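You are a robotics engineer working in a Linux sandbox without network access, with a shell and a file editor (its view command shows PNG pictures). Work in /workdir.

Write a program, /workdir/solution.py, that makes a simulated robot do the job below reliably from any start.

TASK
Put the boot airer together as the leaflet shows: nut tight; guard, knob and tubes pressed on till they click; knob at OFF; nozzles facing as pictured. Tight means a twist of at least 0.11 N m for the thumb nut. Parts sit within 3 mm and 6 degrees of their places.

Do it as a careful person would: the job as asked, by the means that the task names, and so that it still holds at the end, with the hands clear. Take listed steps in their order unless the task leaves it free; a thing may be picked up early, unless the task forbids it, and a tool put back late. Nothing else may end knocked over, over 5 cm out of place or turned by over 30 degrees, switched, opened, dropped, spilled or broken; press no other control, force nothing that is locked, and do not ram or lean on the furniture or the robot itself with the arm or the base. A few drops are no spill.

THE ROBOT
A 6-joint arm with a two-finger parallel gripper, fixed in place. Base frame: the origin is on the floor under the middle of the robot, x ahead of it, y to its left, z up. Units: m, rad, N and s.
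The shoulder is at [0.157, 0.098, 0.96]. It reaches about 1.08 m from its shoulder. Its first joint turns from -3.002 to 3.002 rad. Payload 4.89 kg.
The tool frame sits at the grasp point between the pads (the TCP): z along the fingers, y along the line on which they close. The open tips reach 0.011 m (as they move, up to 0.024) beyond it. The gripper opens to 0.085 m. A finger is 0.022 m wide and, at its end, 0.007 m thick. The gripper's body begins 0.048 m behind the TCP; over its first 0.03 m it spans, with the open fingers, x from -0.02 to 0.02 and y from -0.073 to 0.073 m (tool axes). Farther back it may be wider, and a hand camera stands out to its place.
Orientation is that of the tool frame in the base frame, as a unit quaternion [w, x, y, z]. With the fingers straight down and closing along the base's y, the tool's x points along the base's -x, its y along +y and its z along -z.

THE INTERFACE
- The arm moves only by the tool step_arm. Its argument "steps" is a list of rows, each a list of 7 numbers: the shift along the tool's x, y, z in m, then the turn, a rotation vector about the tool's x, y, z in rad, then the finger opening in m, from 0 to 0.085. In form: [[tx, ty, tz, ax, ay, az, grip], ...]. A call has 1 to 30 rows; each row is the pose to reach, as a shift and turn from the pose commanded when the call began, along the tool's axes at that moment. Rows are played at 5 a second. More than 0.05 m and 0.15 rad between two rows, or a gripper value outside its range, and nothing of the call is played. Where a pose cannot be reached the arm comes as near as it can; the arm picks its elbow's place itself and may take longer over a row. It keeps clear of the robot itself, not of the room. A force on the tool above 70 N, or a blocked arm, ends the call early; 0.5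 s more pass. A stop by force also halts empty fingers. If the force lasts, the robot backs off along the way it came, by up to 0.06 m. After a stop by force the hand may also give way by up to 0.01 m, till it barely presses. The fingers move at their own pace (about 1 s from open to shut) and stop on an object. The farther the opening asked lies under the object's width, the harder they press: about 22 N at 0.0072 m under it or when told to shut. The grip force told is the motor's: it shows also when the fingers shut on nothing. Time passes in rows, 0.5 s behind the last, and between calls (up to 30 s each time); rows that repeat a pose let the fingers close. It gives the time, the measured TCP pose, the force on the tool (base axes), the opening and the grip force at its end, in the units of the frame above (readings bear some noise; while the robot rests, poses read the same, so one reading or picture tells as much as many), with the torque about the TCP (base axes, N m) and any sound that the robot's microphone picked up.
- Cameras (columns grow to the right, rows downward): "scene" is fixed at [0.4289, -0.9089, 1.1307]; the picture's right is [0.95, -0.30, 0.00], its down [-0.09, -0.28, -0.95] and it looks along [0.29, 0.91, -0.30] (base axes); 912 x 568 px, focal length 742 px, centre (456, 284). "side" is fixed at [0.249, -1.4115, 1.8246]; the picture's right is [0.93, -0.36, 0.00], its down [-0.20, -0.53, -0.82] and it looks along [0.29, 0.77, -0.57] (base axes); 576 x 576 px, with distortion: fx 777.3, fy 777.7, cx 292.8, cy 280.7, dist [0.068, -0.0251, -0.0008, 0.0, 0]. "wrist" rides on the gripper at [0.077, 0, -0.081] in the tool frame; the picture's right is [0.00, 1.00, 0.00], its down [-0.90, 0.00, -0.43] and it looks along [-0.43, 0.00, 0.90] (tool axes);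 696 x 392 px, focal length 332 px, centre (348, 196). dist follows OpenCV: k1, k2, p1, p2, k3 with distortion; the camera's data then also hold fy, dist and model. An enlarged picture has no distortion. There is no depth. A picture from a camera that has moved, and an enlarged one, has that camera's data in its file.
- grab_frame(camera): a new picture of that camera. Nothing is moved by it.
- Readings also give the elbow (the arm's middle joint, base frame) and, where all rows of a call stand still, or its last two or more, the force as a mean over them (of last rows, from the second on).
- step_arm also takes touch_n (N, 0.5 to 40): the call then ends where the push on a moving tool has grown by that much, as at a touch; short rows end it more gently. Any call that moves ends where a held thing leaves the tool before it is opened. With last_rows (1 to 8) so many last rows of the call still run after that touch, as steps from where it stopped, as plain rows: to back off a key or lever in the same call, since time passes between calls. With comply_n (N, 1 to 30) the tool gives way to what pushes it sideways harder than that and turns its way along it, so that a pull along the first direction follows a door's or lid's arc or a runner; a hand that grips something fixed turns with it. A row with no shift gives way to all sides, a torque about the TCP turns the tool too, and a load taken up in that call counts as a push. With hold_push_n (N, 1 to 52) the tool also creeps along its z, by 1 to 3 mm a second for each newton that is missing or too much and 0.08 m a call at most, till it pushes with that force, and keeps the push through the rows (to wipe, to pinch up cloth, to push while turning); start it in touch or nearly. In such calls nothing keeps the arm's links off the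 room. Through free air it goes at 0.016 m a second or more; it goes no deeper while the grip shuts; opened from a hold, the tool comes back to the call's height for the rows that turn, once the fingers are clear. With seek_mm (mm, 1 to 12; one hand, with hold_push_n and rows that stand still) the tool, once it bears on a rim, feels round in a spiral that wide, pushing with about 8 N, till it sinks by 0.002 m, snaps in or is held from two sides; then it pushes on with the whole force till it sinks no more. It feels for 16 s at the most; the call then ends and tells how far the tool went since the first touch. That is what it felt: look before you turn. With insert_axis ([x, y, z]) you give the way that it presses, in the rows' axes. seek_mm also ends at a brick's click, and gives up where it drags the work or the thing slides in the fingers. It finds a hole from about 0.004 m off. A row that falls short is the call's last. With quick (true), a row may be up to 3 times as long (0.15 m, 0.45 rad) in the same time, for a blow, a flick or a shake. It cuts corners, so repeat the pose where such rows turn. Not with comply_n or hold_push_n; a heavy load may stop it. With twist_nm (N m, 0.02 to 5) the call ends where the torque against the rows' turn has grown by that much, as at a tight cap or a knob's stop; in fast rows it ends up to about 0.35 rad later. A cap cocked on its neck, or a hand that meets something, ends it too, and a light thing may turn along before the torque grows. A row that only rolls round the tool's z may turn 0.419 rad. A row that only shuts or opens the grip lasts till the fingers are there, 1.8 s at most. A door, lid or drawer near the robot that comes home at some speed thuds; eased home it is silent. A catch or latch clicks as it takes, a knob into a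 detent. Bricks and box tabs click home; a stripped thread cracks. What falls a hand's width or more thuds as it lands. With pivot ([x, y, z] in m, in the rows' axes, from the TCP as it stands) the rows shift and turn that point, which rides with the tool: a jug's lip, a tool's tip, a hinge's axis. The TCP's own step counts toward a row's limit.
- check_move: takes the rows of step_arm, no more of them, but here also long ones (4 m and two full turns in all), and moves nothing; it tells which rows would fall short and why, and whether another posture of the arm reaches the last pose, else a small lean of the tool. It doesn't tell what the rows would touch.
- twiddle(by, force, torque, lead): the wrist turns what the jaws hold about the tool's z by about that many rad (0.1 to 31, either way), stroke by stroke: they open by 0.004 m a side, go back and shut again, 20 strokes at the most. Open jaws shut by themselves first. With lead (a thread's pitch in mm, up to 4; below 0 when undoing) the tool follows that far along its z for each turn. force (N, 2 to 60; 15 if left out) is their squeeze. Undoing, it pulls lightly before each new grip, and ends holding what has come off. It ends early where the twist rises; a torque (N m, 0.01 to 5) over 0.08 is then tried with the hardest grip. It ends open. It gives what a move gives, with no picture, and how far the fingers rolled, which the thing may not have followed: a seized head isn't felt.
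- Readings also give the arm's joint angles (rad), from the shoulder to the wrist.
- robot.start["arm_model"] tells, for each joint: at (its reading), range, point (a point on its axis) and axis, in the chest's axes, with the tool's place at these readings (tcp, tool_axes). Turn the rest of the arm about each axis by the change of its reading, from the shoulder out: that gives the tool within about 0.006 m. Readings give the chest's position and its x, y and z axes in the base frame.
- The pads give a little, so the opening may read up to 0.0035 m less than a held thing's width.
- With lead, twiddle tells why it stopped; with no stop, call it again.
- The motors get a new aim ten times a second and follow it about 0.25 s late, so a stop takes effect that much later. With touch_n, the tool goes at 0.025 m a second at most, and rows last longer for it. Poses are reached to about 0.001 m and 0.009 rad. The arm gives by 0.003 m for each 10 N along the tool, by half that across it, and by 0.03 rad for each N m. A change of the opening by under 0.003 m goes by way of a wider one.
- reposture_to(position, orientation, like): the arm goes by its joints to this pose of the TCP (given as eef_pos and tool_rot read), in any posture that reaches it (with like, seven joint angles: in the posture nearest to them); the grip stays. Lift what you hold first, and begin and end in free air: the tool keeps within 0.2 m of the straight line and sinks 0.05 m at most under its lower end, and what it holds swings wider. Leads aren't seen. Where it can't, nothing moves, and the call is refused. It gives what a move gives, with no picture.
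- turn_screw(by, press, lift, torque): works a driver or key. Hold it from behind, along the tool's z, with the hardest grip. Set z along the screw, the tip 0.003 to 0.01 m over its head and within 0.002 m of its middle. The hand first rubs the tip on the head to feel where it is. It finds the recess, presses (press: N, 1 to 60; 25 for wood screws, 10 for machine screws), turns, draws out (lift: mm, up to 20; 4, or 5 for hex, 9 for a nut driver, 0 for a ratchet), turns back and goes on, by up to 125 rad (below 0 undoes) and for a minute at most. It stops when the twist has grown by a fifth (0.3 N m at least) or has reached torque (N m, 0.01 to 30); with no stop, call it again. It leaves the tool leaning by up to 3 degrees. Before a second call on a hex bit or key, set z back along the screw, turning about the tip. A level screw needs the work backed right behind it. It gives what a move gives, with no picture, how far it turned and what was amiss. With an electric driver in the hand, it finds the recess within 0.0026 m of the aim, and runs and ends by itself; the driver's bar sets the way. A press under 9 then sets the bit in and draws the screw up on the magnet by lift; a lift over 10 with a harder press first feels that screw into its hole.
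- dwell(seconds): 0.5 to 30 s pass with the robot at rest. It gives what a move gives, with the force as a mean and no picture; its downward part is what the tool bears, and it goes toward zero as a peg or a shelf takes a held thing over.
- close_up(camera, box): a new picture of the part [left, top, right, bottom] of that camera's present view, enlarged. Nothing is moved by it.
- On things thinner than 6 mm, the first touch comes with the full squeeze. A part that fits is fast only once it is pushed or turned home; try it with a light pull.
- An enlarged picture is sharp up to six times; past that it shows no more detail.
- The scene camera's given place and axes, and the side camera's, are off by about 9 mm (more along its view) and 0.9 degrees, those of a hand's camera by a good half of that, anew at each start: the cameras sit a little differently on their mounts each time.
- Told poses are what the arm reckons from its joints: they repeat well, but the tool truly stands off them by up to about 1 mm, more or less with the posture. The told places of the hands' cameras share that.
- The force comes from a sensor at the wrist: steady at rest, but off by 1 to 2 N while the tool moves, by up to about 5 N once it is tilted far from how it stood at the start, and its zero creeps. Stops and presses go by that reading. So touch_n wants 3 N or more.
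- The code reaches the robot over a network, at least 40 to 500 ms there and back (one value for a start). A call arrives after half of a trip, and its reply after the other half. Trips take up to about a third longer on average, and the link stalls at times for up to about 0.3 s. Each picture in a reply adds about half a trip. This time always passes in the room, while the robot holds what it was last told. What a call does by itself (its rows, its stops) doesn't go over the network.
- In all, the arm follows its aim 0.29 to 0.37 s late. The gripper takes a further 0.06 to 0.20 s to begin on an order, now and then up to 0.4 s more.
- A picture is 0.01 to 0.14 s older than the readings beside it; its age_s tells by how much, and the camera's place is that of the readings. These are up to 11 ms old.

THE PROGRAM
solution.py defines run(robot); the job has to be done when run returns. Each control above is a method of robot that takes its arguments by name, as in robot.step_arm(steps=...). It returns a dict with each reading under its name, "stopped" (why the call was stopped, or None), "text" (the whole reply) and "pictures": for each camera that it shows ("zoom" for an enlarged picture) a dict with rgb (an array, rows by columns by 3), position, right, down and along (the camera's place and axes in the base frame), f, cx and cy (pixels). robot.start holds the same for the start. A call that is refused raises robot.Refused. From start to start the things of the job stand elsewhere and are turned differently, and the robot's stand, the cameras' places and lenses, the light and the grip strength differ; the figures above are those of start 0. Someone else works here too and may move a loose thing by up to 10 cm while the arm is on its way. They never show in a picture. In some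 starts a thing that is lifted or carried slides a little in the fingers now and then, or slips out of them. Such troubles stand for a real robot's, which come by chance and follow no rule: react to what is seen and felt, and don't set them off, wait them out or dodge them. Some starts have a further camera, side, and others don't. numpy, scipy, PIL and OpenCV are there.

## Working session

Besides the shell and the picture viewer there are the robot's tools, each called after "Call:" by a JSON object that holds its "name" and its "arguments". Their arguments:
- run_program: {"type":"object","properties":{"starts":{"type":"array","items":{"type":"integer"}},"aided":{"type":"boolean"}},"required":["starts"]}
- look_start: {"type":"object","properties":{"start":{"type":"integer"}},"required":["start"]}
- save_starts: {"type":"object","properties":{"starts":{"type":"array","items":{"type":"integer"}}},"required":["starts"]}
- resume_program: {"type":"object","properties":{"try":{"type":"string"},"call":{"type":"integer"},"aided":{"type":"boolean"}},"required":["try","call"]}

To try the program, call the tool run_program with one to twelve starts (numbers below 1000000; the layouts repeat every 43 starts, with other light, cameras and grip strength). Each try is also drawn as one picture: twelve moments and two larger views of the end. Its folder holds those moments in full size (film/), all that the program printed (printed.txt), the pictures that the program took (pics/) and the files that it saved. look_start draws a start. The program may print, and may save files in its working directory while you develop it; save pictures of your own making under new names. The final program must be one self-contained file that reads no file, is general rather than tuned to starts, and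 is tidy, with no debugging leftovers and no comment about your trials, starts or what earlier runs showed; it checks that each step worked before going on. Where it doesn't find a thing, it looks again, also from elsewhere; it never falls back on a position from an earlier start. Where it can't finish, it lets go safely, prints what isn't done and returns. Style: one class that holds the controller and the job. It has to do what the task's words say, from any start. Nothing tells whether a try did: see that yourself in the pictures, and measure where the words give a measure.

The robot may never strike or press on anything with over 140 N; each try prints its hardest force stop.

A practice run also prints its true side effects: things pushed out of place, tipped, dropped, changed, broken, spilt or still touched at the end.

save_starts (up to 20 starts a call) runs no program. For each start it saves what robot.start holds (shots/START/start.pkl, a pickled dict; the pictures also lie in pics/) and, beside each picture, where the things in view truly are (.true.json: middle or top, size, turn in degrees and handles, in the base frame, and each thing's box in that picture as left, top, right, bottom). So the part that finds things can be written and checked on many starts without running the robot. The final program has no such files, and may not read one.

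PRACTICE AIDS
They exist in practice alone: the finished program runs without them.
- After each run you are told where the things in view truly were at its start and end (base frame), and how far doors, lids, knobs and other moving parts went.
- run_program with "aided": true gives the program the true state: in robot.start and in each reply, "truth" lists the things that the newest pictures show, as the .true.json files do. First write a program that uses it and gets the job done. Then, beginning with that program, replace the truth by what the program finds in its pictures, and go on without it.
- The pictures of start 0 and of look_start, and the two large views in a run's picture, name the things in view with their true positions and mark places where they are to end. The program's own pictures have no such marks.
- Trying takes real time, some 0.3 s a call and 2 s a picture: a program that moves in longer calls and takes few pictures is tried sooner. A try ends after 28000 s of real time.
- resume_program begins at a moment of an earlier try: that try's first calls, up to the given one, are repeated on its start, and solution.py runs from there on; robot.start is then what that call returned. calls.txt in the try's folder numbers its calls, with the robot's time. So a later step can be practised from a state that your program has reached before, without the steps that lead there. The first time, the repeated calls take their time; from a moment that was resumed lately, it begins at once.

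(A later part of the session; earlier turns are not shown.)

```bash
cd /workdir; cat dev/p2_see.py
```

```text
class Assembler:
    """The arm's controller and the assembly job."""

    # ------------------------------------------------------------------ pictures

    def as_view(self, picture, opening):
        told = shift(picture["position"])
        u, _, v = np.linalg.svd(np.array([picture[k] for k in ("right", "down", "along")]).T)
        told[:3, :3] = u @ v
        return Record(rgb=np.ascontiguousarray(picture["rgb"]), told=told, pose=told @ self.mount,
                      f=picture["f"], centre=np.array([picture["cx"], picture["cy"]]) - 0.5,
                      tool=told @ inv(self.camera), fingers=hand(round(opening / MM))[:8])

    @staticmethod
    def project(view, points):
        local = (points - view.pose[:3, 3]) @ view.pose[:3, :3]
        return local[..., :2] / np.maximum(local[..., 2:], 0.005) * view.f + view.centre

    @staticmethod
    def framed(view, pixels, border=2):
        (height, width), u, v = view.rgb.shape[:2], pixels[..., 0], pixels[..., 1]
        return (u > border) & (v > border) & (u < width - 1 - border) & (v < height - 1 - border)

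    @staticmethod
    def sample(image, pixels):
        return cv2.remap(image, np.asarray(pixels, np.float32), None, cv2.INTER_LINEAR,
                         borderMode=cv2.BORDER_REPLICATE)

    def outline_mask(self, view, bodies, pose):
        mask = np.zeros(view.rgb.shape[:2], np.uint8)
        for body in bodies:
            pixels = self.project(view, apply(pose, body.points)).round().astype(np.int32)
            cv2.fillConvexPoly(mask, cv2.convexHull(pixels), 1)
        return mask

    def likeness(self, rgb, colour):
        """How well each pixel matches a colour, from 0 to 1."""
        rgb = rgb.astype(np.float32) / self.cast + 8
        hue, vivid, light = cv2.split(cv2.cvtColor(rgb, cv2.COLOR_RGB2HSV))
        if colour in HUES:
            bounds, least = HUES[colour]
            match = np.interp(wrap(hue - 120, 360) + 120, bounds, (0, 1, 1, 0))
            match *= ramp(vivid, least, least + 0.1)
        else:
            match = np.interp(light / self.white, SHADES[colour], (0, 1, 1, 0)) * ramp(vivid, 0.28, 0.18)
            match *= ramp((rgb[..., 0] + rgb[..., 2]) / rgb[..., 1], 1.76, 1.88)
        return match.astype(np.float32)

    # ------------------------------------------------- heater base and calibration

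    def dark_spots(self, view):
        """Round dark patches with white all about them: their pixels and radii."""
        grey = cv2.GaussianBlur(view.rgb, (0, 0), 0.7).min(2)
        white = np.percentile(grey, 97)
        spots = []
        for level in (0.62, 0.45):
            contours, _ = cv2.findContours((grey < level * white).astype(np.uint8), cv2.RETR_LIST,
                                           cv2.CHAIN_APPROX_NONE)
            for contour in contours:
                area = -cv2.contourArea(contour, True)
                if not 25 < area < 12000:
                    continue
                centre, axes, _ = cv2.fitEllipse(contour)
                around = centre + (contour[:, 0] - centre) * 1.6
                if (min(axes) > 0.45 * max(axes) and area > 0.7 * axes[0] * axes[1]
                        and np.median(self.sample(grey, around[None])) > 0.62 * white
                        and all(norm(spot[:2] - centre) > 4 for spot in spots)):
                    spots.append(np.r_[centre, max(axes) / 2])
        return np.reshape(spots, (-1, 3))

    def spot_base(self, view):
        """The base's rough pose from the pattern of its motor disc and spigot holes, or None."""
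        spots = self.dark_spots(view)
        eye = view.pose[:3, 3]
        rays = np.c_[(spots[:, :2] - view.centre) / view.f, np.ones(len(spots))] @ view.pose[:3, :3].T
        rays /= -rays[:, 2:]
        pattern = np.vstack([HOLES, np.array([*MOTOR, 58]) * MM])
        radii = np.array([9, 9, 9, 9, 27]) * MM
        best, found = 3.0, None
        for i, j, a, b in product(range(len(spots)), range(len(spots)), range(4), range(4)):
            if i == j or a >= b:
                continue
            ratio = complex(*(rays[i] - rays[j])[:2]) / complex(*(HOLES[a] - HOLES[b])[:2])
            if abs(np.angle(ratio)) > 60 * DEG or not 0.2 < 1 / abs(ratio) < 0.8:
                continue
            pose = shift(eye + rays[i] / abs(ratio)) @ turn(Z * np.angle(ratio)) @ shift(-HOLES[a])
            points = apply(pose, pattern)
            miss = norm(self.project(view, points)[:, None] - spots[:, :2])
            size = view.f * radii / apply(inv(view.pose), points)[:, 2]
            alike = np.abs(np.log(spots[:, 2] / size[:, None])) < 0.4
            score = (ramp(miss, 8, 2) * alike).max(1).sum()
            if score > best:
                best, found = score, pose
        return found

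    def hole_pixels(self, view, base):
        """The middles of the spigot holes that show cleanly: (hole number, pixel) pairs."""
        spots = self.dark_spots(view)
        grey = view.rgb.astype(np.float32).mean(2)
        offsets = np.arange(-2, 2.01, 0.25)
        found = []
        for number, hole in enumerate(HOLES if len(spots) else []):
            middle = self.project(view, apply(base, hole))
            ring = self.project(view, apply(base, hole + circle(9, 0))) - middle
            spot = spots[np.argmin(norm(spots[:, :2] - middle))]
            if norm(spot[:2] - middle) > 3.5 * spot[2] or abs(np.log(spot[2] / norm(ring).max())) > 0.3:
                continue
            normal = unit((np.roll(ring, 1, 0) - np.roll(ring, -1, 0))[:, ::-1] * [1, -1])
            normal *= np.sign((normal * ring).sum())
            design, fit = np.c_[normal, np.ones(len(ring))], np.r_[spot[:2], 0]
            for _ in range(4):
                lines = (fit[:2] + ring)[:, None] + normal[:, None] * (offsets + fit[2])[:, None]
                rise = np.maximum(np.diff(self.sample(grey, lines)), 0) ** 2 + 1e-6
                edge = rise @ (offsets[1:] - 0.125) / rise.sum(1)
                step = np.linalg.lstsq(design, edge, rcond=None)[0]
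                fit += step
            if np.std(edge - design @ step) < 0.25 and self.framed(view, fit[:2] + ring).all():
                found.append((number, fit[:2]))
        return found

    def solve_mount(self, views):
        """Fits the base's pose and the hand camera's true mounting together."""
        seen = [(view, self.hole_pixels(view, self.base)) for view in views]
        seen = [(view, [n for n, _ in holes], np.array([p for _, p in holes]))
                for view, holes in seen if holes]
        if len(seen) < 5:
            return False

        def unpack(x):
            return shift(x[:3]) @ self.base @ turn(x[3:6]), shift(x[6:9]) @ turn(x[9:])

        def errors(x):
            base, mount = unpack(x)
            rows = [base[:2, 2] / 0.0015, x[6:9] / 0.008, x[9:] / 0.01]
            for view, numbers, pixels in seen:
                view.pose = view.told @ mount
                miss = self.project(view, apply(base, HOLES[numbers])) - pixels
                rows += [miss.mean(0) / 0.2, (miss - miss.mean(0)).ravel() / 0.08]
            return np.concatenate(rows)

        result = least_squares(errors, np.zeros(12), x_scale=MM)
        result = least_squares(errors, result.x, x_scale=MM, loss="soft_l1", f_scale=1.5)
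        self.base, self.mount = unpack(result.x)
        for view in views:
            view.pose = view.told @ self.mount
        return np.median(np.abs(result.fun)) < 2

    def learn_cast(self, views):
        """Takes the camera's colour cast from the base's white deck."""
        deck = apply(self.base, np.array(list(product((-5, 10, 25), range(-90, 91, 10), [DECK]))) * MM)
        colours = np.vstack([self.sample(v.rgb, self.project(v, deck)[None])[0] for v in views])
        colours = colours[(colours.min(1) > 90) & (colours.max(1) < 250)]
        if len(colours):
            self.cast = np.median(colours / colours.mean(1, keepdims=True), 0).astype(np.float32)
            self.white = float(np.median(colours))

    # ------------------------------------------------------- fitting parts to views

    def contour(self, view, kind, pose, hiders):
        """A part's outline and marks where they show: points, picture normals and which are marks."""
        eye = view.pose[:3, 3]
        own = moved(pose, kind.bodies)
        spacing = kind.size / 16 * view.f / norm(pose[:3, 3] - eye)
        points, normals, owner = [], [], []
        for number, body in enumerate(own):
            pixels = self.project(view, body.points)
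            order = cv2.convexHull(pixels.astype(np.float32), returnPoints=False).ravel()
            order = np.r_[order, order[0]]
            loop, sides = body.points[order], np.diff(pixels[order], axis=0)
            length = np.r_[0, np.cumsum(norm(sides))]
            at = np.interp(np.arange(spacing / 2, length[-1], spacing)[:200], length, np.arange(len(loop)))
            side = at.astype(int)
            points.append(loop[side] + (loop[side + 1] - loop[side]) * (at - side)[:, None])
            normals.append(unit(sides[side, ::-1] * [1, -1]))
            owner += [number] * len(side)
        points, normals = np.vstack(points), np.vstack(normals)
        free = (np.isinf(crossing(own, eye, points)) | np.eye(len(own), dtype=bool)[owner]).all(1)

        spots = apply(pose, kind.marks[:, :3])
        bright, face = kind.marks[:, 3:6] @ pose[:3, :3].T, kind.marks[:, 6:] @ pose[:3, :3].T
        pixels = self.project(view, spots)
        across = unit((self.project(view, spots + np.cross(bright, face) * MM) - pixels)[:, ::-1] * [1, -1])
        across *= np.sign((across * (self.project(view, spots + bright * MM) - pixels)).sum(1))[:, None]
        facing = (unit(eye - spots) * face).sum(1) > 0.3
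        facing &= crossing(own, eye, spots, -0.5 * MM).min(1) > 1

        points = np.vstack([points[free], spots[facing]])
        normals = np.vstack([normals[free], across[facing]])
        marked = np.arange(len(points)) >= free.sum()
        cover = crossing(hiders + moved(view.tool, view.fingers), eye, points, MM).min(1)
        shown = ((1 - cover) * norm(points - eye) < 4 * MM) & self.framed(view, self.project(view, points))
        return points[shown], normals[shown], marked[shown], shown.mean()

    def edge_offsets(self, view, kind, pixels, normals, marked, reach):
        """How far along each normal the picture's best matching edge lies, and how clear it is."""
        step = max(reach / 10, 0.45)
        offsets = np.arange(-14, 15) * step
        lines = pixels[:, None] + normals[:, None] * offsets[:, None]
        aside = (normals[:, ::-1] * [1, -1])[:, None] * max(1, step)
        rgb = np.mean([self.sample(view.rgb, lines + k * aside) for k in (-1, 0, 1)], 0, np.float32)
        like = cv2.blur(self.likeness(rgb, kind.colours[-1]), (3, 1))
        inner, outer = like[:, :-6], like[:, 6:]
        change = rgb[:, 4:-2] - rgb[:, 2:-4] + 0.5 * (rgb[:, 5:-1] - rgb[:, 1:-5])
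        rise = change.mean(2)
        tint = norm(change - rise[..., None])
        slope = np.where(marked[:, None], np.maximum(rise, 0), np.hypot(rise, 1.5 * tint))
        clear = slope / (slope + 0.09 * self.white)
        clear *= np.where(marked[:, None], 1, (0.1 + 0.9 * inner) * (1 - 0.7 * outer))
        best = np.argmax((clear * (1 - 0.4 * np.linspace(-1, 1, 23) ** 2))[:, 1:-1], 1) + 1
        near = np.abs(np.arange(23) - best[:, None]) <= 3
        weights = near * slope ** 3 + 1e-9
        return weights @ offsets[3:-3] / weights.sum(1), ramp(clear[np.arange(len(best)), best], 0.1, 0.4)

    def fit(self, kind, pose, views, hiders, reach=6, spread=(20, 20, 20, 30, 30, 30), axes=np.eye(4)):
        """Refines a part's pose by its edges. Gives the pose and the share of edges that agree.

        reach: how far to search (mm). spread: how far the pose may be off (mm, degrees) in the axes.
        """
        start, quality = pose, 0.0
        prior = np.kron(np.eye(2), axes[:3, :3].T) / (np.repeat([MM, DEG], 3) * spread)[:, None]
        for span in np.r_[reach, np.geomspace(reach, 1.2, 6), 1.2] * MM:
            middle = apply(pose, kind.middle)
            rows = [prior]
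            sides = [prior @ np.r_[apply(start, kind.middle) - middle, rotvec(start @ inv(pose))]]
            agree = []
            for view in views:
                points, normals, marked, _ = self.contour(view, kind, pose, hiders)
                if len(points) < 8:
                    continue
                pixels = self.project(view, points)
                scale = view.f / norm(middle - view.pose[:3, 3])
                miss, clear = self.edge_offsets(view, kind, pixels, normals, marked, span * scale)
                nudges = [np.tile(e, (len(points), 1)) for e in (X, Y, Z)]
                nudges += [np.cross(e, points - middle) for e in (X, Y, Z)]
                slopes = ((self.project(view, points + np.array(nudges) * MM) - pixels) * normals).sum(2)
                weights = clear / (1 + (miss / max(0.35 * span * scale, 1)) ** 2) ** 2
                weights = np.sqrt(weights) / np.hypot(0.9, 0.4 * MM * scale)
                rows.append(slopes.T / MM * weights[:, None])
                sides.append(miss * weights)
                agree += list(clear * ramp(np.abs(miss) / np.hypot(1.0, 0.6 * MM * scale), 1.5, 0.7))
            step = np.linalg.lstsq(np.vstack(rows), np.concatenate(sides), rcond=None)[0]
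            if not kind.period:
                step[3:] -= pose[:3, 2] * (pose[:3, 2] @ step[3:])
            pose = shift(step[:3]) @ about(middle, step[3:]) @ pose
            quality = np.sum(agree) / max(len(agree), 25)
        return pose, quality

    @staticmethod
    def in_the_way(bodies, views, point, radius):
        """Those of the bodies that may hide something near the point."""
        hit = np.min([crossing(bodies, view.pose[:3, 3], point[None], radius)[0] for view in views], 0)
        return [body for body, enter in zip(bodies, hit) if enter < 1.1]

    # ---------------------------------------------------------- finding the parts

    def colour_space(self, views, solids):
        """For each colour, the share of views in which each cell over the bench shows it."""
        shares = np.zeros((7, *GRID), np.float32)
        seen = np.full(GRID, 0.8, np.float32)
        cells = np.indices(GRID).reshape(3, GRID[0], -1).transpose(1, 2, 0) * CELL + CORNER
        cells = np.ascontiguousarray(cells, np.float32)
        for view in views:
            local = cv2.transform(cells, (inv(view.pose) @ self.board)[:3])
            pixels = local[..., :2] / np.maximum(local[..., 2:], 0.01) * view.f + np.float32(view.centre)
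            height, width = view.rgb.shape[:2]
            rays = (np.indices((width // 4, height // 4)).T.reshape(-1, 2) * 4 + 1.5 - view.centre) / view.f
            depth = crossing(solids + moved(view.tool, view.fingers), view.pose[:3, 3],
                             apply(view.pose, np.c_[rays, np.ones(len(rays))]), 2 * MM).min(1)
            depth = cv2.resize(np.minimum(depth, 9).reshape(height // 4, -1), (width, height),
                               interpolation=cv2.INTER_NEAREST)
            shown = self.framed(view, pixels) & (local[..., 2] < self.sample(depth, pixels))
            seen += shown.reshape(GRID)
            smooth = cv2.GaussianBlur(view.rgb, (0, 0), 0.7)
            for colour in range(7):
                like = cv2.blur(self.likeness(smooth, colour), (3, 3))
                shares[colour] += (self.sample(like, pixels) * shown).reshape(GRID)
        return shares / seen

    def guesses(self, kind, shares, ground, count):
        """The likeliest resting poses for a kind of part, by how well its shape fills its colour."""
        border = np.array([20, 20, 32])
        space = np.pad(np.minimum(shares[kind.colours].sum(0), 1), border[:, None])
        cells = np.argwhere(cv2.dilate(shares[kind.colours[0]].max(2), np.ones((9, 9))) > 0.45)
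        cells = cells[np.all((cells > 4) & (cells < np.array(GRID[:2]) - 5), axis=1)]
        cells = np.c_[cells, ground[tuple(cells.T)]]
        strides = np.array(space.strides) // space.itemsize
        origins = (cells + border) @ strides

        def filling(probes):
            offsets = (probes[probes[:, 2] > 0] / CELL).round().astype(int) @ strides
            return space.ravel()[origins[:, None] + offsets].mean(1)

        found = []
        for number, rest in enumerate(kind.rests):
            span = (np.pi if kind.reversible else 2 * np.pi) if number else max(kind.period, DEG)
            yaws = np.arange(0, span, 12 * DEG)
            poses = [turn(Z * yaw) @ rest for yaw in yaws]
            scores = np.array([filling(apply(pose, kind.inside)) - 0.8 * filling(apply(pose, kind.outside))
                               for pose in poses])
            for _ in range((count + 1) * (3 if span > 2 else 1) + 1):
                if scores.max(initial=0) < 0.06:
                    break
                best, cell = np.unravel_index(scores.argmax(), scores.shape)
                found.append(self.board @ shift(cells[cell] * CELL + CORNER) @ poses[best])
                distance = norm((cells - cells[cell])[:, :2]) * CELL
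                scores[np.ix_(np.abs(wrap(yaws - yaws[best], span)) < span / 7, distance < 0.02)] = 0
                scores[:, distance < 0.035] *= 0.75
        return found

    def perches(self, kind):
        """Poses in which a part may have been left on or over one of its free spots."""
        step = STEP_OF[kind]
        nudges = [(0 * Z, 0 * Z), (Z * ((step.mouth - step.seat) / MM - 3), 0 * Z)] + HANGING * (kind is SEAL)
        return [nudged(kind, self.seat_pose(spot, (step.yaws or [0])[0], step.seat), *nudge)
                for nudge in nudges for spot in self.free_spots(step)]

    def aim_knob(self, pose, views):
        """Turns a knob's pose so that its x lies along the white pointer."""
        spokes = np.stack([circle(radius, 18.4, 72) for radius in range(4, 14)])
        glow = np.zeros(72)
        for view in (view for view in views if unit(view.pose[:3, 3] - pose[:3, 3]) @ pose[:3, 2] > 0.25):
            pixels = self.project(view, apply(pose, spokes))
            glow += (self.sample(view.rgb, pixels).min(2) * self.framed(view, pixels)).sum(0)
        return pose @ turn(Z * np.argmax(glow + np.roll(glow, 1) + np.roll(glow, -1)) * 5 * DEG)

    def match(self, kind, guess, views, bodies):
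        """Fits a rough guess to the views that show it best: the pose and its quality."""
        middle = apply(guess, kind.middle)
        hiders = self.in_the_way(bodies, views, middle, kind.size)
        ranked = sorted([(self.contour(view, kind, guess, hiders)[3], view) for view in views
                         if self.framed(view, self.project(view, middle))],
                        key=lambda entry: -entry[0] / norm(entry[1].pose[:3, 3] - middle))
        views = [view for share, view in ranked[:5] if share > 0.35]
        if len(views) < 2 or max(share for share, _ in ranked) < 0.65:
            return guess, 0.0

        def slide(start):
            return self.fit(kind, start, views, hiders, 8, (20, 20, 1, 1.5, 1.5, 30))

        pose, quality = slide(guess)
        if kind is KNOB:
            pose = self.aim_knob(pose, views)
        elif kind.period > 3 and 0.25 < quality < 0.7:
            turned = [slide(nudged(kind, pose, 0 * Z, Z * yaw)) for yaw in (-18, 18)]
            pose, quality = max([(pose, quality)] + turned, key=lambda entry: entry[1])
        return self.fit(kind, pose, views, hiders, 5) if quality > 0.15 else (pose, quality)

    def find_leaflet(self, views):
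        hiders = moved(self.base, HEATER[:1])
        for yaw, y in product((0, 8, -8), (0, -0.06, 0.06, -0.12, 0.12, -0.18, 0.18)):
            pose = self.board @ shift(0.162, y, -0.0045) @ turn(Z * yaw * DEG)
            for reach in (35, 12):
                pose, quality = self.fit(LEAFLET, pose, views, hiders, reach, (30, 30, 0.5, 0.1, 0.1, 10))
            if quality > 0.65:
                return pose
        return None

    def follow_base(self, views):
        """Measures the base anew; if it has been pushed, all that is fitted to it has gone along."""
        pose = self.base
        for reach in (20, 5):
            pose, quality = self.fit(CASING, pose, views, self.clutter(), reach, (20, 20, 0.1, 0.1, 0.1, 5))
        change = inv(self.base) @ pose
        change = shift(*change[:2, 3], 0) @ turn(Z * rotvec(change)[2])
        self.log("base", round(quality, 2), self.tell(change, np.eye(4)))  #DEV
        if quality > 0.33 and norm(apply(change, HOLES) - HOLES).max() > MM:
            for part in self.parts:
                part.pose = self.base @ change @ inv(self.base) @ part.pose
            self.base = self.base @ change

    def find_parts(self, views):
        """Finds anew every part that is not yet fitted."""
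        self.parts = [part for part in self.parts if part.seat]
        if self.doubt:
            self.follow_base(views)
        fitted = [body for part in self.parts for body in moved(part.pose, part.kind.bodies)]
        shares = self.colour_space(views, moved(self.base, HEATER[:2]) + self.leaflet + fitted)
        floors = BOARD[:1] + SEAL_STANDS + moved(inv(self.board) @ self.base, HEATER[:1])
        columns = np.indices((*GRID[:2], 1)).reshape(3, -1).T * CELL + CORNER
        ground = np.maximum(1 - crossing(floors, Z * 20, columns).min(1), 0) * 20 / CELL
        ground = ground.round().astype(int).reshape(GRID[:2])
        for kind, count in STOCK:
            wanted = count - sum(part.kind is kind for part in self.parts)
            doubtful = []
            for guess in self.guesses(kind, shares, ground, wanted) + self.perches(kind) if wanted else []:
                if wanted and self.vacant(kind, guess):
                    pose, quality = self.match(kind, guess, views, self.obstacles())
                    if quality > 0.8:
                        wanted -= self.admit(kind, pose, quality)
                    elif quality > max(0.42 - 0.05 * self.doubt, 0.27):
                        doubtful.append((pose, quality))
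            for pose, quality in sorted(doubtful, key=lambda entry: -entry[1]):
                if wanted:
                    wanted -= self.admit(kind, pose, quality)

    def vacant(self, kind, pose):
        """Tells whether a part could be at a pose without being inside something known."""
        core = np.c_[apply(pose, (kind.inside + kind.middle) / 2), np.zeros(len(kind.inside))]
        loose = [part for part in self.parts if not part.seat]
        others = [body for part in loose for body in moved(part.pose, part.kind.bodies)]
        return (gap(core, others + self.leaflet + moved(self.base, HEATER[:1])) > -3 * MM
                and all(norm(apply(part.pose, part.kind.middle) - apply(pose, kind.middle)) > 0.012 for part in loose))

    def admit(self, kind, pose, quality):
        if not self.vacant(kind, pose):
            return False
        if kind.reversible and pose[2, 2] < 0:
            pose = pose @ about(kind.middle, X * np.pi)
        self.parts.append(Record(kind=kind, pose=self.settled(kind, pose, 9, 4), seat=None, shifted=False))
        self.parts[-1].quality = quality; self.log('found', kind.name, round(quality, 2), self.tell(pose, self.board))  #DEV
        return True

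    def settled(self, kind, pose, tilt=4, sink=2.5):
        """Stands a part squarely on what is under it, if it is within tilt (degrees) and sink (mm) of that."""
        upright = about(apply(pose, kind.middle), swing(pose[:3, 2], self.board[:3, 2])) @ pose
        height = (inv(self.board) @ upright)[2, 3] / MM
        level = min((BENCH, 0, 8, DECK), key=lambda level: abs(level - height))
        if angle(pose[:3, 2], Z) < tilt * DEG and abs(level - height) < sink:
            return shift(Z * (level - height) * MM) @ upright
        return pose
```

```bash
cd /workdir; cat dev/p3_move.py
```

```text
    # -------------------------------------------------------------------- motion

    def note(self, reply):
        """Takes in a reply's readings; tells whether the call was stopped."""
        w, *xyz = reply["tool_rot"]
        self.tool = (shift(reply["eef_pos"] + self.bias[:3]) @ turn(self.bias[3:])
                     @ turn(Rotation.from_quat([*xyz, w]).as_rotvec()))
        self.width, self.now = reply["gripper_width"], reply
        self.sounds += str(reply.get("heard") or "")
        if reply["stopped"] or reply.get("heard"): self.log("   ", reply["stopped"], reply.get("heard"), reply["contact_force"])  #DEV
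        return bool(reply["stopped"])

    def play(self, poses, **options):
        """Moves the tool through the poses; tells whether something stopped it."""
        for first in range(0, len(poses), 22):
            steps = [inv(self.tool) @ pose for pose in poses[first:first + 22]]
            rows = [np.r_[step[:3, 3], rotvec(step), self.opening].tolist() for step in steps]
            if self.note(self.robot.step_arm(steps=rows + rows[-1:], **options)):
                return True
        return False

    def glide(self, target, step=0.045, **options):
        return self.play(line(self.tool, target, step), **options)

    def settle(self, target):
        """Moves to a pose, then makes up for what the arm fell short of it."""
        if not self.glide(target, touch_n=8):
            self.glide(target)

    def grip(self, opening):
        self.opening = float(np.clip(opening, 0, OPEN))
        self.note(self.robot.step_arm(steps=[[0, 0, 0, 0, 0, 0, self.opening]] * 2))

    @staticmethod
    def cargo(opening, load=None):
        """Balls that cover the hand and what it holds, in the tool frame."""
        balls = hand_skin(round(opening / MM))
        if load is None:
            return balls
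        held = load.kind.skin
        return np.vstack([balls, np.c_[apply(load.hold, held[:, :3]), held[:, 3]]])

    @staticmethod
    def leeway(pose, balls, bodies, enough=0.03, spare=0.0):
        """The room that the arm and the tool's balls have at a pose; negative if there is none."""
        angles = posture(pose, spare)
        if angles is None:
            return -1.0
        links = stance(angles)[1]
        if norm(links[:19, :3] - apply(pose @ CAMERA, -Z * 0.02)).min() < 0.085 + 0.006 * spare:
            return -1.0
        room = gap(np.c_[apply(pose, balls[:, :3]), balls[:, 3]], bodies, enough)
        return room if room < 0 else gap(links + [0, 0, 0, 0.012], bodies, room)

    def raised(self, pose, balls, level, room):
        """The pose lifted till all is above a level, and drawn in till it is in reach and has room."""
        lift = max(0, self.board[2, 3] + level - apply(pose, balls[:, :3])[:, 2].min())
        inward = unit((SHOULDER - pose[:3, 3]) * [1, 1, 0])
        options = [shift(Z * lift + inward * pull) @ pose for pull in np.arange(0, 0.25, 0.01)]
        walls = moved(self.board, WALL_AND_SHELF)
        return next((option for option in options if self.leeway(option, balls, walls, room) >= room), None)

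    def is_clear(self, poses):
        balls, bodies = self.cargo(max(self.width, self.opening), self.load), self.obstacles()
        return all(self.leeway(pose, balls, bodies) > 0 for pose in poses)

    def route(self, target):
        """A way to the target, over everything on the bench unless it is close by; None if there is none."""
        if len(line(self.tool, target)) < 4 and self.is_clear(line(self.tool, target, 0.01)):
            return line(self.tool, target)
        balls = self.cargo(max(self.width, self.opening), self.load)
        bodies = self.obstacles()
        tight = min(0, *(gap(np.c_[apply(end, balls[:, :3]), balls[:, 3]], bodies)
                         for end in (self.tool, target))) - MM
        for detour, room, level in product(DETOURS, (0.015, 0.06), np.arange(0.145, 0.36, 0.03)):
            up, over = (self.raised(end, balls, level, room) for end in (self.tool, target))
            if up is None or over is None:
                continue
            stops = [posture(up), posture(over)]
            stops[1:1] = [angles + (TUCKED - angles) * detour for angles in stops if any(detour)]
            across = [pose for a, b in zip(stops, stops[1:]) for pose in sweep(a, b)]
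            legs = line(self.tool, up, 0.015) + line(over, target, 0.015)
            if (all(self.leeway(pose, balls, bodies) > 0.012 for pose in across[:-1])
                    and all(self.leeway(pose, balls, bodies) > tight for pose in legs)):
                return line(self.tool, up) + across + line(over, target)
        return None

    def travel(self, target):
        way = self.route(target)
        if way is None:
            raise Setback("there is no clear way for the arm")
        if self.play(way) or norm(self.tool[:3, 3] - target[:3, 3]) > 0.015:
            raise Setback(f"a move ended early ({self.now['stopped']})")

    def reconcile(self, view):
        """Brings the arm's readings and the camera's told place into line; the arm's height is kept."""
        *aside, above = view.tool[:3, 3] - self.tool[:3, 3]
        self.bias += 0.15 * np.r_[aside, 0, rotvec(view.tool @ inv(self.tool))]
        self.camera = self.camera @ shift(0.2 * Z * above * view.told[2, 2])

    def look(self, points=None):
        """A picture from the hand camera, enlarged about the given points."""
        box = np.array([(0, 0), self.lens.rgb.shape[1::-1]])
        if points is not None:
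            self.lens.pose = self.tool @ self.camera @ self.mount
            pixels = self.project(self.lens, points)
            wanted = np.clip([pixels.min(0) - 14, pixels.max(0) + 14], *box)
            if np.ptp(wanted, axis=0).min() > 24:
                box = wanted
        reply = self.robot.close_up(camera="wrist", box=box.astype(int).ravel().tolist())
        view = self.as_view(reply["pictures"]["zoom"], self.width)
        self.reconcile(view)
        self.shots += 1; view.number = self.shots  #DEV
        return view

    def gaze(self, eye, target, yaw=0.0):
        """Brings the camera as near to eye as it can, facing the target; tells whether it could."""
        balls, bodies = self.cargo(OPEN), self.obstacles()
        for share in np.arange(0, 1, 0.04):
            place = eye + share * (HOME - eye) * [1, 1, 0]
            pose = (shift(place) @ turn(swing(-Z, target - place)) @ turn(Z * (yaw - 90) * DEG)
                    @ DOWN @ inv(CAMERA))
            if self.leeway(pose, balls, bodies, spare=1) > 0.025 and self.route(pose):
                self.travel(pose)
                return True
        return False

    # ------------------------------------------------------------------ planning

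    @staticmethod
    @lru_cache(maxsize=None)
    def grasp_pose(style, spin, lean):
        """The tool's pose in the part's frame."""
        reach = style.depth * abs(np.cos(lean * DEG)) + 11 * abs(np.sin(lean * DEG))
        height = max(style.height, style.floor + reach) if abs(lean) <= 90 else min(style.height, style.roof - reach)
        return (turn(Z * spin * DEG) @ shift(np.array([*style.aside, height]) * MM) @ turn(Y * lean * DEG)
                @ DOWN @ shift(Z * (style.depth * MM - tip(style.width))))

    def seat_pose(self, spot, yaw, height):
        return self.base @ shift(*np.array(spot) * MM, height) @ turn(Z * yaw * DEG)

    def frames(self, part):
        """The part's own frame, spun level if it is round, and also end for end if that is the same."""
        kind, frames = part.kind, [part.pose]
        if kind.reversible:
            frames.append(part.pose @ about(kind.middle, X * np.pi))
        for frame in frames:
            toward = frame[2, :2] if abs(frame[2, 2]) < 0.997 else self.board[:3, 0] @ frame[:3, :2]
            if frame[2, 2] > -0.4 or not kind.reversible:
                yield frame if kind.period else frame @ turn(Z * np.arctan2(toward[1], toward[0]))

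    def crowding(self, poses, balls, floors, others):
        """The cost of having little room at these poses; infinite if there is none."""
        room = 0.006
        for pose in poses:
            if self.leeway(pose, balls, floors, MM, spare=1) < -0.3 * MM:
                return np.inf
            room = self.leeway(pose, balls, others, room)
            if room < 0:
                return np.inf
        return 4 * (1 - room / 0.006) ** 2

    def choose_grasp(self, part, placing, limit=np.inf):
        """The cheapest way to take a part, or None; placing gives a grasp's further cost and its goal."""
        own = [] if part.kind is SEAL else moved(part.pose, part.kind.bodies)
        floors, others = self.floors() + own, self.clutter(part)
        middle = apply(part.pose, part.kind.middle)
        around = [body for body in others if norm(body.bounds.mean(0)[:2] - middle[:2]) > 5 * MM]
        options = []
        for frame, style in product(self.frames(part), PINCHES[part.kind]):
            for spin, lean in product(style.spins, style.leans):
                tool = frame @ self.grasp_pose(style, spin, lean)
                if tool[2, 2] < -0.55 and abs(tool[2, 1]) < 0.6 and posture(tool) is not None:
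                    cost = (style.cost + style.leans[lean] + angle(tool[:3, 2], -Z) ** 2 * 4
                            + 4 * abs(tool[2, 1]) + 0.3 * angle(tool[:3, 1], Y)
                            + self.doubt * self.chance.random())
                    options += [(cost + 2 * n, frame, style, spin, lean, style.width + slack * MM)
                                for n, slack in enumerate(style.slacks)]
        best = None
        for cost, frame, style, spin, lean, opening in sorted(options, key=lambda entry: entry[0]):
            if cost >= limit:
                break
            grasp = self.grasp_pose(style, spin, lean)
            cost += self.crowding([frame @ grasp @ shift(-Z * back) for back in (0, 0.02, HOVER)],
                                  self.cargo(opening), floors, others)
            if cost < limit and own:
                cost += 25 * ramp(self.leeway(frame @ grasp, self.cargo(style.width), own), -2.5 * MM, -5.5 * MM)
            if cost < limit:
                cost += self.crowding([shift(Z * up) @ frame @ grasp for up in (0.03, 0.06)],
                                      self.cargo(style.width, Record(kind=part.kind, hold=inv(grasp))),
                                      floors[:1], around) / 2
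            if cost < limit:
                extra, goal = placing(frame, style, spin, lean, opening)
                if cost + extra < limit:
                    limit = cost + extra
                    best = Record(cost=limit, part=part, frame=frame, grasp=grasp, opening=opening,
                                  style=style, goal=goal)
                    best.info = (PINCHES[part.kind].index(style), float(spin), lean, round(opening / MM))  #DEV
        return best

    def plan_fitting(self, part, step, spots, limit=np.inf):
        """A plan to bring a part to one of the spots; its goal is (spot, yaw)."""
        floors, others = self.floors(), self.clutter(part)

        @lru_cache(maxsize=None)
        def trouble(style, spin, lean, opening, spot):
            down, above = (self.seat_pose(spot, 0, height) @ self.grasp_pose(style, spin, lean)
                           for height in (step.release, step.hover + 0.01))
            return (self.crowding([down, above, down @ shift(-Z * HOVER)], self.cargo(opening), floors, others)
                    + 0.8 * angle(down[:3, 1], Y) + 2 * max(0, -down[2, 0]))

        def placing(frame, style, spin, lean, opening):
            if style.soft or (part.kind is SEAL and angle(frame[:3, 2], Z) > 5 * DEG):
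                return np.inf, None
            return min((trouble(style, (spin + yaw) % 360, lean, opening, spot), (spot, yaw))
                       for spot in spots for yaw in step.yaws or range(0, 360, 15))

        return self.choose_grasp(part, placing, limit)

    def plan_moving(self, part, place):
        """A plan to set a part down at another place; its goal is the part's pose there."""
        floors, others = self.floors(), self.clutter(part)

        def placing(frame, style, spin, lean, opening):
            if part.kind is SEAL and not style.soft:
                return np.inf, None
            goal = place @ inv(part.pose) @ frame
            down = shift(Z * MM) @ goal @ self.grasp_pose(style, spin, lean)
            poses = [down, shift(Z * HOVER) @ down, down @ shift(-Z * HOVER)]
            return self.crowding(poses, self.cargo(opening), floors, others), goal

        return self.choose_grasp(part, placing)

    @staticmethod
    def attitudes(part):
        """How a part may be set down: poses, each with the share of its tilt that is taken out.

        One that is upside down goes on its side first; a flat one falls upright from a small tilt.
        """
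        kind, upright = part.kind, part.pose[2, 2]
        if upright < -0.4:
            sides = kind.rests[1:3] if kind is BOOT else [turn(X * np.pi / 2) @ turn(Z * (n + 0.25) * np.pi / 2)
                                                          for n in range(4)]
            return list(product(sides, (0.12, 0) if kind.flat else [0]))
        return list(product([part.pose], [1] if upright > 0.57 else (1, 0.7) if kind.flat else [0]))

    def free_places(self, part):
        """Poses for a part on clear patches of the board: upright, or lying with its top toward the arm."""
        bodies = self.clutter(part) + moved(self.base, HEATER) + moved(self.board, SEAL_STANDS)
        places = []
        for spin, patch, (pose, share) in product((0, 50, -50, 100, -100), PATCHES, self.attitudes(part)):
            middle, axis = apply(pose, part.kind.middle), pose[:3, 2]
            patch = apply(self.board, np.array([*patch, 0]) * MM)
            heading = swing(axis * [1, 1, 0], (SHOULDER - patch) * [1, 1, 0]) * (axis[2] < 0.57)
            place = shift(patch) @ turn(heading + Z * spin * DEG) @ turn(swing(axis, Z) * share) @ shift(-middle) @ pose
            place[2, 3] += patch[2] - apply(place, part.kind.points)[:, 2].min()
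            balls = np.c_[apply(place, part.kind.skin[:, :3]), part.kind.skin[:, 3]]
            places.append((gap(balls, bodies), place))
        return [place for room, place in sorted(places, key=lambda entry: -entry[0]) if room > 0.018]
```

```bash
cd /workdir; sed -n 1,290p dev/p4_job.py
```

```text
    # ------------------------------------------------------------- knowing the bench

    def __init__(self, robot):
        self.robot, self.sounds, self.bias = robot, "", np.zeros(6)
        self.shots = 0  #DEV
        self.note(robot.start)
        self.opening, self.load = OPEN, None
        self.camera, self.mount = CAMERA, np.eye(4)
        self.cast, self.white = np.ones(3, np.float32), 210.0
        self.lens = self.as_view(robot.start["pictures"]["wrist"], self.width)
        self.base = self.board = None
        self.parts, self.leaflet = [], []
        self.doubt, self.chance = 0, np.random.default_rng(0)

    def log(self, *words):  #DEV
        with open("log.txt", "a") as f:  #DEV
            print(f"{self.now['clock']:.0f} #{self.shots}", *words, file=f)  #DEV
  #DEV
    def tell(self, pose, frame):  #DEV
        d = inv(frame) @ pose  #DEV
        return "[" + " ".join(f"{v:.1f}" for v in d[:3, 3] / MM) + " | " + " ".join(f"{v:.1f}" for v in rotvec(d) / DEG) + "]"  #DEV
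  #DEV
    def keep(self, tag, kind, before, pose, quality, views):  #DEV
        import pickle  #DEV
        with open("fits.pkl", "ab") as f:  #DEV
            pickle.dump(dict(tag=tag, kind=kind.name, before=before, pose=pose, quality=quality, views=[v.number for v in views], width=self.width, tool=self.tool, base=self.base, board=self.board, mount=self.mount, cast=self.cast, white=self.white, bias=self.bias, leaflet=[b.points for b in self.leaflet], parts=[(p.kind.name, p.pose, p.seat) for p in self.parts]), f)  #DEV
  #DEV
    def floors(self):
        """The solids that parts rest on, which the fingers may come close to."""
        return moved(self.board, BOARD[:1] + SEAL_STANDS + BENCH_TOP) + moved(self.base, HEATER)

    def clutter(self, but=None):
        """All other solids, save the part in the hand and the one given."""
        return (moved(self.board, BOARD[5:] + WALL_AND_SHELF) + self.leaflet
                + [body for part in self.parts if part is not but and part is not self.load
                   for body in moved(part.pose, part.kind.bodies)])

    def obstacles(self, but=None):
        return self.floors() + self.clutter(but)

    def find_base(self):
        for y, pitch in [(0.1, 12), (0.3, 12), (-0.15, 12), (0.1, -5), (0.1, 25)]:
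            self.glide(shift(HOME[0], y, HOME[2]) @ turn(Y * -pitch * DEG) @ DOWN)
            view = self.look()
            self.base = self.board = self.spot_base(view)
            if self.base is not None:
                return view
        raise Setback("the heater base was not found")

    def tour(self, stops):
        """Pictures from the camera stops; after a setback the stops are shifted a little."""
        self.opening = OPEN
        offset = min(self.doubt, 3) * self.chance.uniform(-0.02, 0.02, 3) * [1, 1, 0]
        return [self.look() for eye, target, yaw in stops
                if self.gaze(apply(self.board, eye + offset), apply(self.board, target), yaw)]

    def get_bearings(self):
        """Finds the base, calibrates the hand camera on it and finds the parts."""
        views = [self.find_base()]
        self.leaflet = moved(self.board, LEAFLET_ZONE)
        for self.doubt in range(3):
            views += self.tour(CALIBRATION)
            if self.solve_mount(views):
                break
        else:
            raise Setback("the hand camera could not be calibrated")
        self.board, self.doubt = self.base, 0
        overview = self.tour(SURVEY)
        self.solve_mount(views + overview)
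        self.board = self.base
        self.learn_cast(views + overview)
        leaflet = self.find_leaflet(overview[:5])
        if leaflet is not None:
            self.leaflet = moved(leaflet, LEAFLET_STAND)
        self.find_parts(views + overview)
        self.log("base", self.tell(self.base, np.eye(4)), "mount", self.tell(self.mount, np.eye(4)), leaflet is not None)  #DEV

    # -------------------------------------------------------------- handling parts

    def close_look(self, kind, pose, margin=0.008):
        middle = apply(pose, kind.middle)
        points = apply(pose, kind.points)
        return self.look(points + unit(points - middle) * margin)

    def refit(self, part, start, views, nudges, spread, axes=np.eye(4)):
        """Fits a part near a pose, trying nudged starts as long as the fit is poor."""
        kind, middle = part.kind, apply(start, part.kind.middle)
        hiders = self.in_the_way(self.obstacles(part), views, middle, kind.size + 0.01)
        best = start, 0.0
        for nudge in [(0 * Z, 0 * Z), *nudges]:
            pose, quality = self.fit(kind, nudged(kind, start, *nudge), views, hiders, 5, spread, axes)
            if kind is KNOB:
                pose = self.aim_knob(pose, views)
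            pose, quality = self.fit(kind, pose, views, hiders, 2.5, spread, axes)
            if quality > best[1] + 0.03:
                best = pose, quality
            if best[1] > 0.75:
                break
        return best

    def inspect(self, part, views):
        """Measures a loose part in close views; tells whether it is about where it was thought to be."""
        nudges = [(0 * Z, s * 25 * axis) for axis in (X, Y) for s in (-1, 1)]
        nudges += [(s * 7 * axis, 0 * Z) for axis in (X, Y) for s in (-1, 1)]
        pose, quality = self.refit(part, part.pose, views, nudges, (8, 8, 3, 10, 10, 20))
        self.log("  inspect", round(quality, 2), self.tell(pose, part.pose), self.tell(pose, self.board)); self.keep("inspect", part.kind, part.pose, pose, quality, views)  #DEV
        if quality < 0.45 or self.refit(part, pose, views[-1:], [], (1,) * 6)[1] < 0.3:
            raise Setback(f"the {part.kind.name} is not where it was")
        before, part.pose = part.pose, self.settled(part.kind, pose)
        return norm(apply(part.pose, part.kind.points) - apply(before, part.kind.points)).max() < 3 * MM

    def pick(self, plan, planner):
        """Looks closely at a part, plans anew if need be, and grips it; tells whether there was a way."""
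        part, views = plan.part, []
        for _ in range(5):
            self.log("plan", part.kind.name, round(plan.cost, 1), plan.info, plan.goal if len(plan.goal) == 2 else "aside")  #DEV
            part.pose, self.opening = plan.frame, plan.opening
            near = part.pose @ plan.grasp @ shift(-Z * HOVER)
            lookouts = [] if views else [near @ shift(0, side, -0.085) for side in (0.07, -0.07, 0)]
            stop = next((far for far in lookouts if self.is_clear(line(near, far, 0.02)) and self.route(far)), near)
            self.travel(stop)
            views.append(self.close_look(part.kind, part.pose))
            if self.inspect(part, views):
                plan.frame = part.pose
                if stop is near:
                    self.take(plan)
                    return True
            elif (plan := planner()) is None:
                return False
        raise Setback(f"the {part.kind.name} does not keep its place")

    def take(self, plan):
        part, style = plan.part, plan.style
        grasp = part.pose @ plan.grasp
        close = grasp @ shift(-Z * 0.03)
        self.glide(close)
        if self.glide(grasp, 0.005, touch_n=5) and norm(self.tool[:3, 3] - grasp[:3, 3]) > 2.5 * MM:
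            self.glide(close)
            raise Setback(f"the fingers met something at the {part.kind.name}")
        if style is BY_THE_WALL and self.doubt > 1 and self.glide(grasp @ shift(Z * 5 * MM), MM, touch_n=3):
            self.glide(self.tool @ shift(-Z * 1.3 * MM))
        self.grip(style.width - style.squeeze)
        self.log("  grip", self.tell(self.tool, grasp), self.width, self.now["grip_force"], self.now["contact_force"])  #DEV
        if not style.soft and abs(self.width - style.width) > 4.5 * MM:
            self.grip(plan.opening)
            self.glide(close)
            raise Setback(f"the {part.kind.name} was missed")
        self.load, part.hold, part.plan, self.sounds = part, inv(plan.grasp), plan, ""

    def holding(self):
        return bool(self.load) and (self.load.plan.style.soft or self.width > self.opening + 1.5 * MM)

    def lift(self):
        """Lifts the gripped part with a light pull; tells whether it came up."""
        above = shift(Z * 0.03) @ self.tool
        for pull in (6, 25 if self.load.kind is SEAL else 6):
            stopped = self.glide(above, 0.005, touch_n=pull)
            if not self.holding():
                raise Setback(f"the {self.load.kind.name} slipped from the fingers")
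            if not stopped:
                return True
        return False

    def check_hold(self):
        """Measures how the part sits in the fingers; gives how far it has slid."""
        part = self.load
        if not self.holding():
            raise Setback(f"the {part.kind.name} slipped from the fingers")
        start = self.tool @ part.hold
        view = self.close_look(part.kind, start, 0.012)
        across, along = self.tool[:3, 1], start[:3, 2]
        axes = np.eye(4)
        axes[:3, :3] = np.c_[unit(np.cross(across, along)), across, along]
        nudges = [(way * size, 0 * Z) for way in (along, axes[:3, 0]) for size in (-7, 7)]
        nudges += [(0 * Z, across * s * 14) for s in (-1, 1)] + [(-14 * Z, 0 * Z)]
        pose, quality = self.refit(part, start, [view], nudges, (5, 1.5, 5, 2, 6, 10), axes)
        self.log("  hold", round(quality, 2), self.tell(pose @ inv(part.hold), self.tool), self.width); self.keep("hold", part.kind, start, pose, quality, [view])  #DEV
        slid = norm(apply(pose, part.kind.points) - apply(start, part.kind.points)).max()
        if quality < (0.35 if slid < 2 * MM else 0.5):
            raise Setback(f"the {part.kind.name} has twisted in the fingers")
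        part.hold = inv(self.tool) @ pose
        return slid

    def let_go(self):
        part, self.load = self.load, None
        part.pose = self.tool @ part.hold
        self.grip(part.plan.opening)
        self.glide(self.tool @ shift(-Z * HOVER), 0.02)

    def set_down(self, place):
        """Stands the held part at a pose on the bench."""
        self.travel(shift(Z * 0.03) @ place @ inv(self.load.hold))
        if not self.load.plan.style.soft:
            with suppress(Setback):
                self.check_hold()
        self.glide(shift(-Z * 3 * MM) @ place @ inv(self.load.hold), 0.003, touch_n=4)
        self.let_go()

    def move_aside(self, part, suits):
        """Moves a part to a clear patch that suits; tells whether there was one."""
        for place in self.free_places(part):
            plan = self.plan_moving(part, place)
            if plan and suits(place):
                carry = place @ inv(part.pose)
                if self.pick(plan, lambda: self.plan_moving(part, carry @ part.pose)):
                    if not self.lift():
                        raise Setback(f"the {part.kind.name} is stuck")
                    self.set_down(part.plan.goal)
                    part.shifted = not on_edge(part)
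                return True
        return False

    def make_reachable(self, part, step, spots):
        """Lays an awkward part where it can be taken well, or else moves a neighbour away."""
        def suits(place):
            before, part.pose = part.pose, place
            plan = self.plan_fitting(part, step, spots, AWKWARD - 1) or on_edge(part)
            part.pose = before
            return bool(plan)

        if self.move_aside(part, suits):
            return True
        middle = apply(part.pose, part.kind.middle)
        neighbours = sorted((other for other in self.parts if other is not part and not other.seat),
                            key=lambda other: norm(other.pose[:3, 3] - middle) - other.kind.height)
        return any(self.move_aside(other, lambda place: norm(place[:3, 3] - middle) > 0.13)
                   for other in neighbours[:2] if norm(other.pose[:3, 3] - middle) < 0.13)

    def shut_in(self, part):
        """Tells whether the parts that are fitted before this one will keep the arm from it."""
        outward = (part.pose[:3, 3] - SHOULDER) * [1, 1, 0]
        if norm(outward) < FAR:
            return False
        parts, farther = self.parts, Record(kind=part.kind, pose=shift(outward * 0.008) @ part.pose)
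        self.parts = [Record(kind=step.kind, pose=self.seat_pose(spot, (step.yaws or [0])[0], step.seat))
                      for step in STEPS[:STEPS.index(STEP_OF[part.kind]) + 1] for spot in step.spots]
        plan = self.choose_grasp(farther, lambda *grasp: (0, None), AWKWARD)
        self.parts = parts
        return plan is None

    def look_ahead(self, current):
        """Brings a far part of a later step nearer while there is still room; tells whether it moved any."""
        return any(self.make_reachable(part, step, step.spots)
                   for step in STEPS[STEPS.index(current) + 1:] for part in self.parts
                   if part.kind is step.kind and not part.shifted and self.shut_in(part))

    # ---------------------------------------------------------------- fitting parts

    def height(self):
        """How high the held part's underside is over the board."""
        return (inv(self.base) @ self.tool @ self.load.hold)[2, 3]

    def lower(self, height, force, pace=0.003):
        """Lowers the held part straight down to a height or till it pushes with the force."""
        stopped = self.glide(shift(self.base[:3, 2] * (height - self.height())) @ self.tool, pace, touch_n=force)
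        self.log("  lower", force, stopped, self.tell(self.tool @ self.load.hold, self.base), self.width)  #DEV

    def feel_about(self):
        """Rubs the held part round on its mate's rim till it sinks."""
        self.note(self.robot.step_arm(steps=[[0, 0, 0, 0, 0, 0, self.opening]], hold_push_n=4, seek_mm=3,
                                      insert_axis=(-self.tool[2, :3]).tolist()))
        self.log("  seek", self.tell(self.tool @ self.load.hold, self.base))  #DEV

    def insert(self, step, spot, yaw):
        """Brings the held part over its mate and feels it in, down to where it is let go."""
        def over(offset, height):
            return shift(offset) @ self.seat_pose(spot, yaw, height) @ inv(self.load.hold)

        def is_in():
            return "snap" in self.sounds or self.height() < step.release + (0.02 if slides else 3 * MM)

        self.travel(over(0 * Z, step.hover))
        slides = step.kind is COLLAR
        depth = step.release - (0 if slides else 4 * MM)
        for misses, offset in enumerate(SPIRAL):
            if self.check_hold() > 3 * MM:
                self.travel(over(offset, step.hover))
                self.check_hold()
            if any(self.leeway(over(offset, height), self.cargo(self.width), self.obstacles(), spare=0.2) < -3 * MM
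                   for height in (step.release, step.hover)):
                break
            self.settle(over(offset, step.mouth + 4 * MM))
            self.lower(depth, 5)
            if step.clicks and not is_in() and self.height() < step.mouth - 2.5 * MM:
                self.lower(depth, 12)
            if misses > 2 and step.kind is not SEAL and not is_in() and self.height() > step.mouth - 6 * MM:
                self.feel_about()
            if is_in():
                return
```

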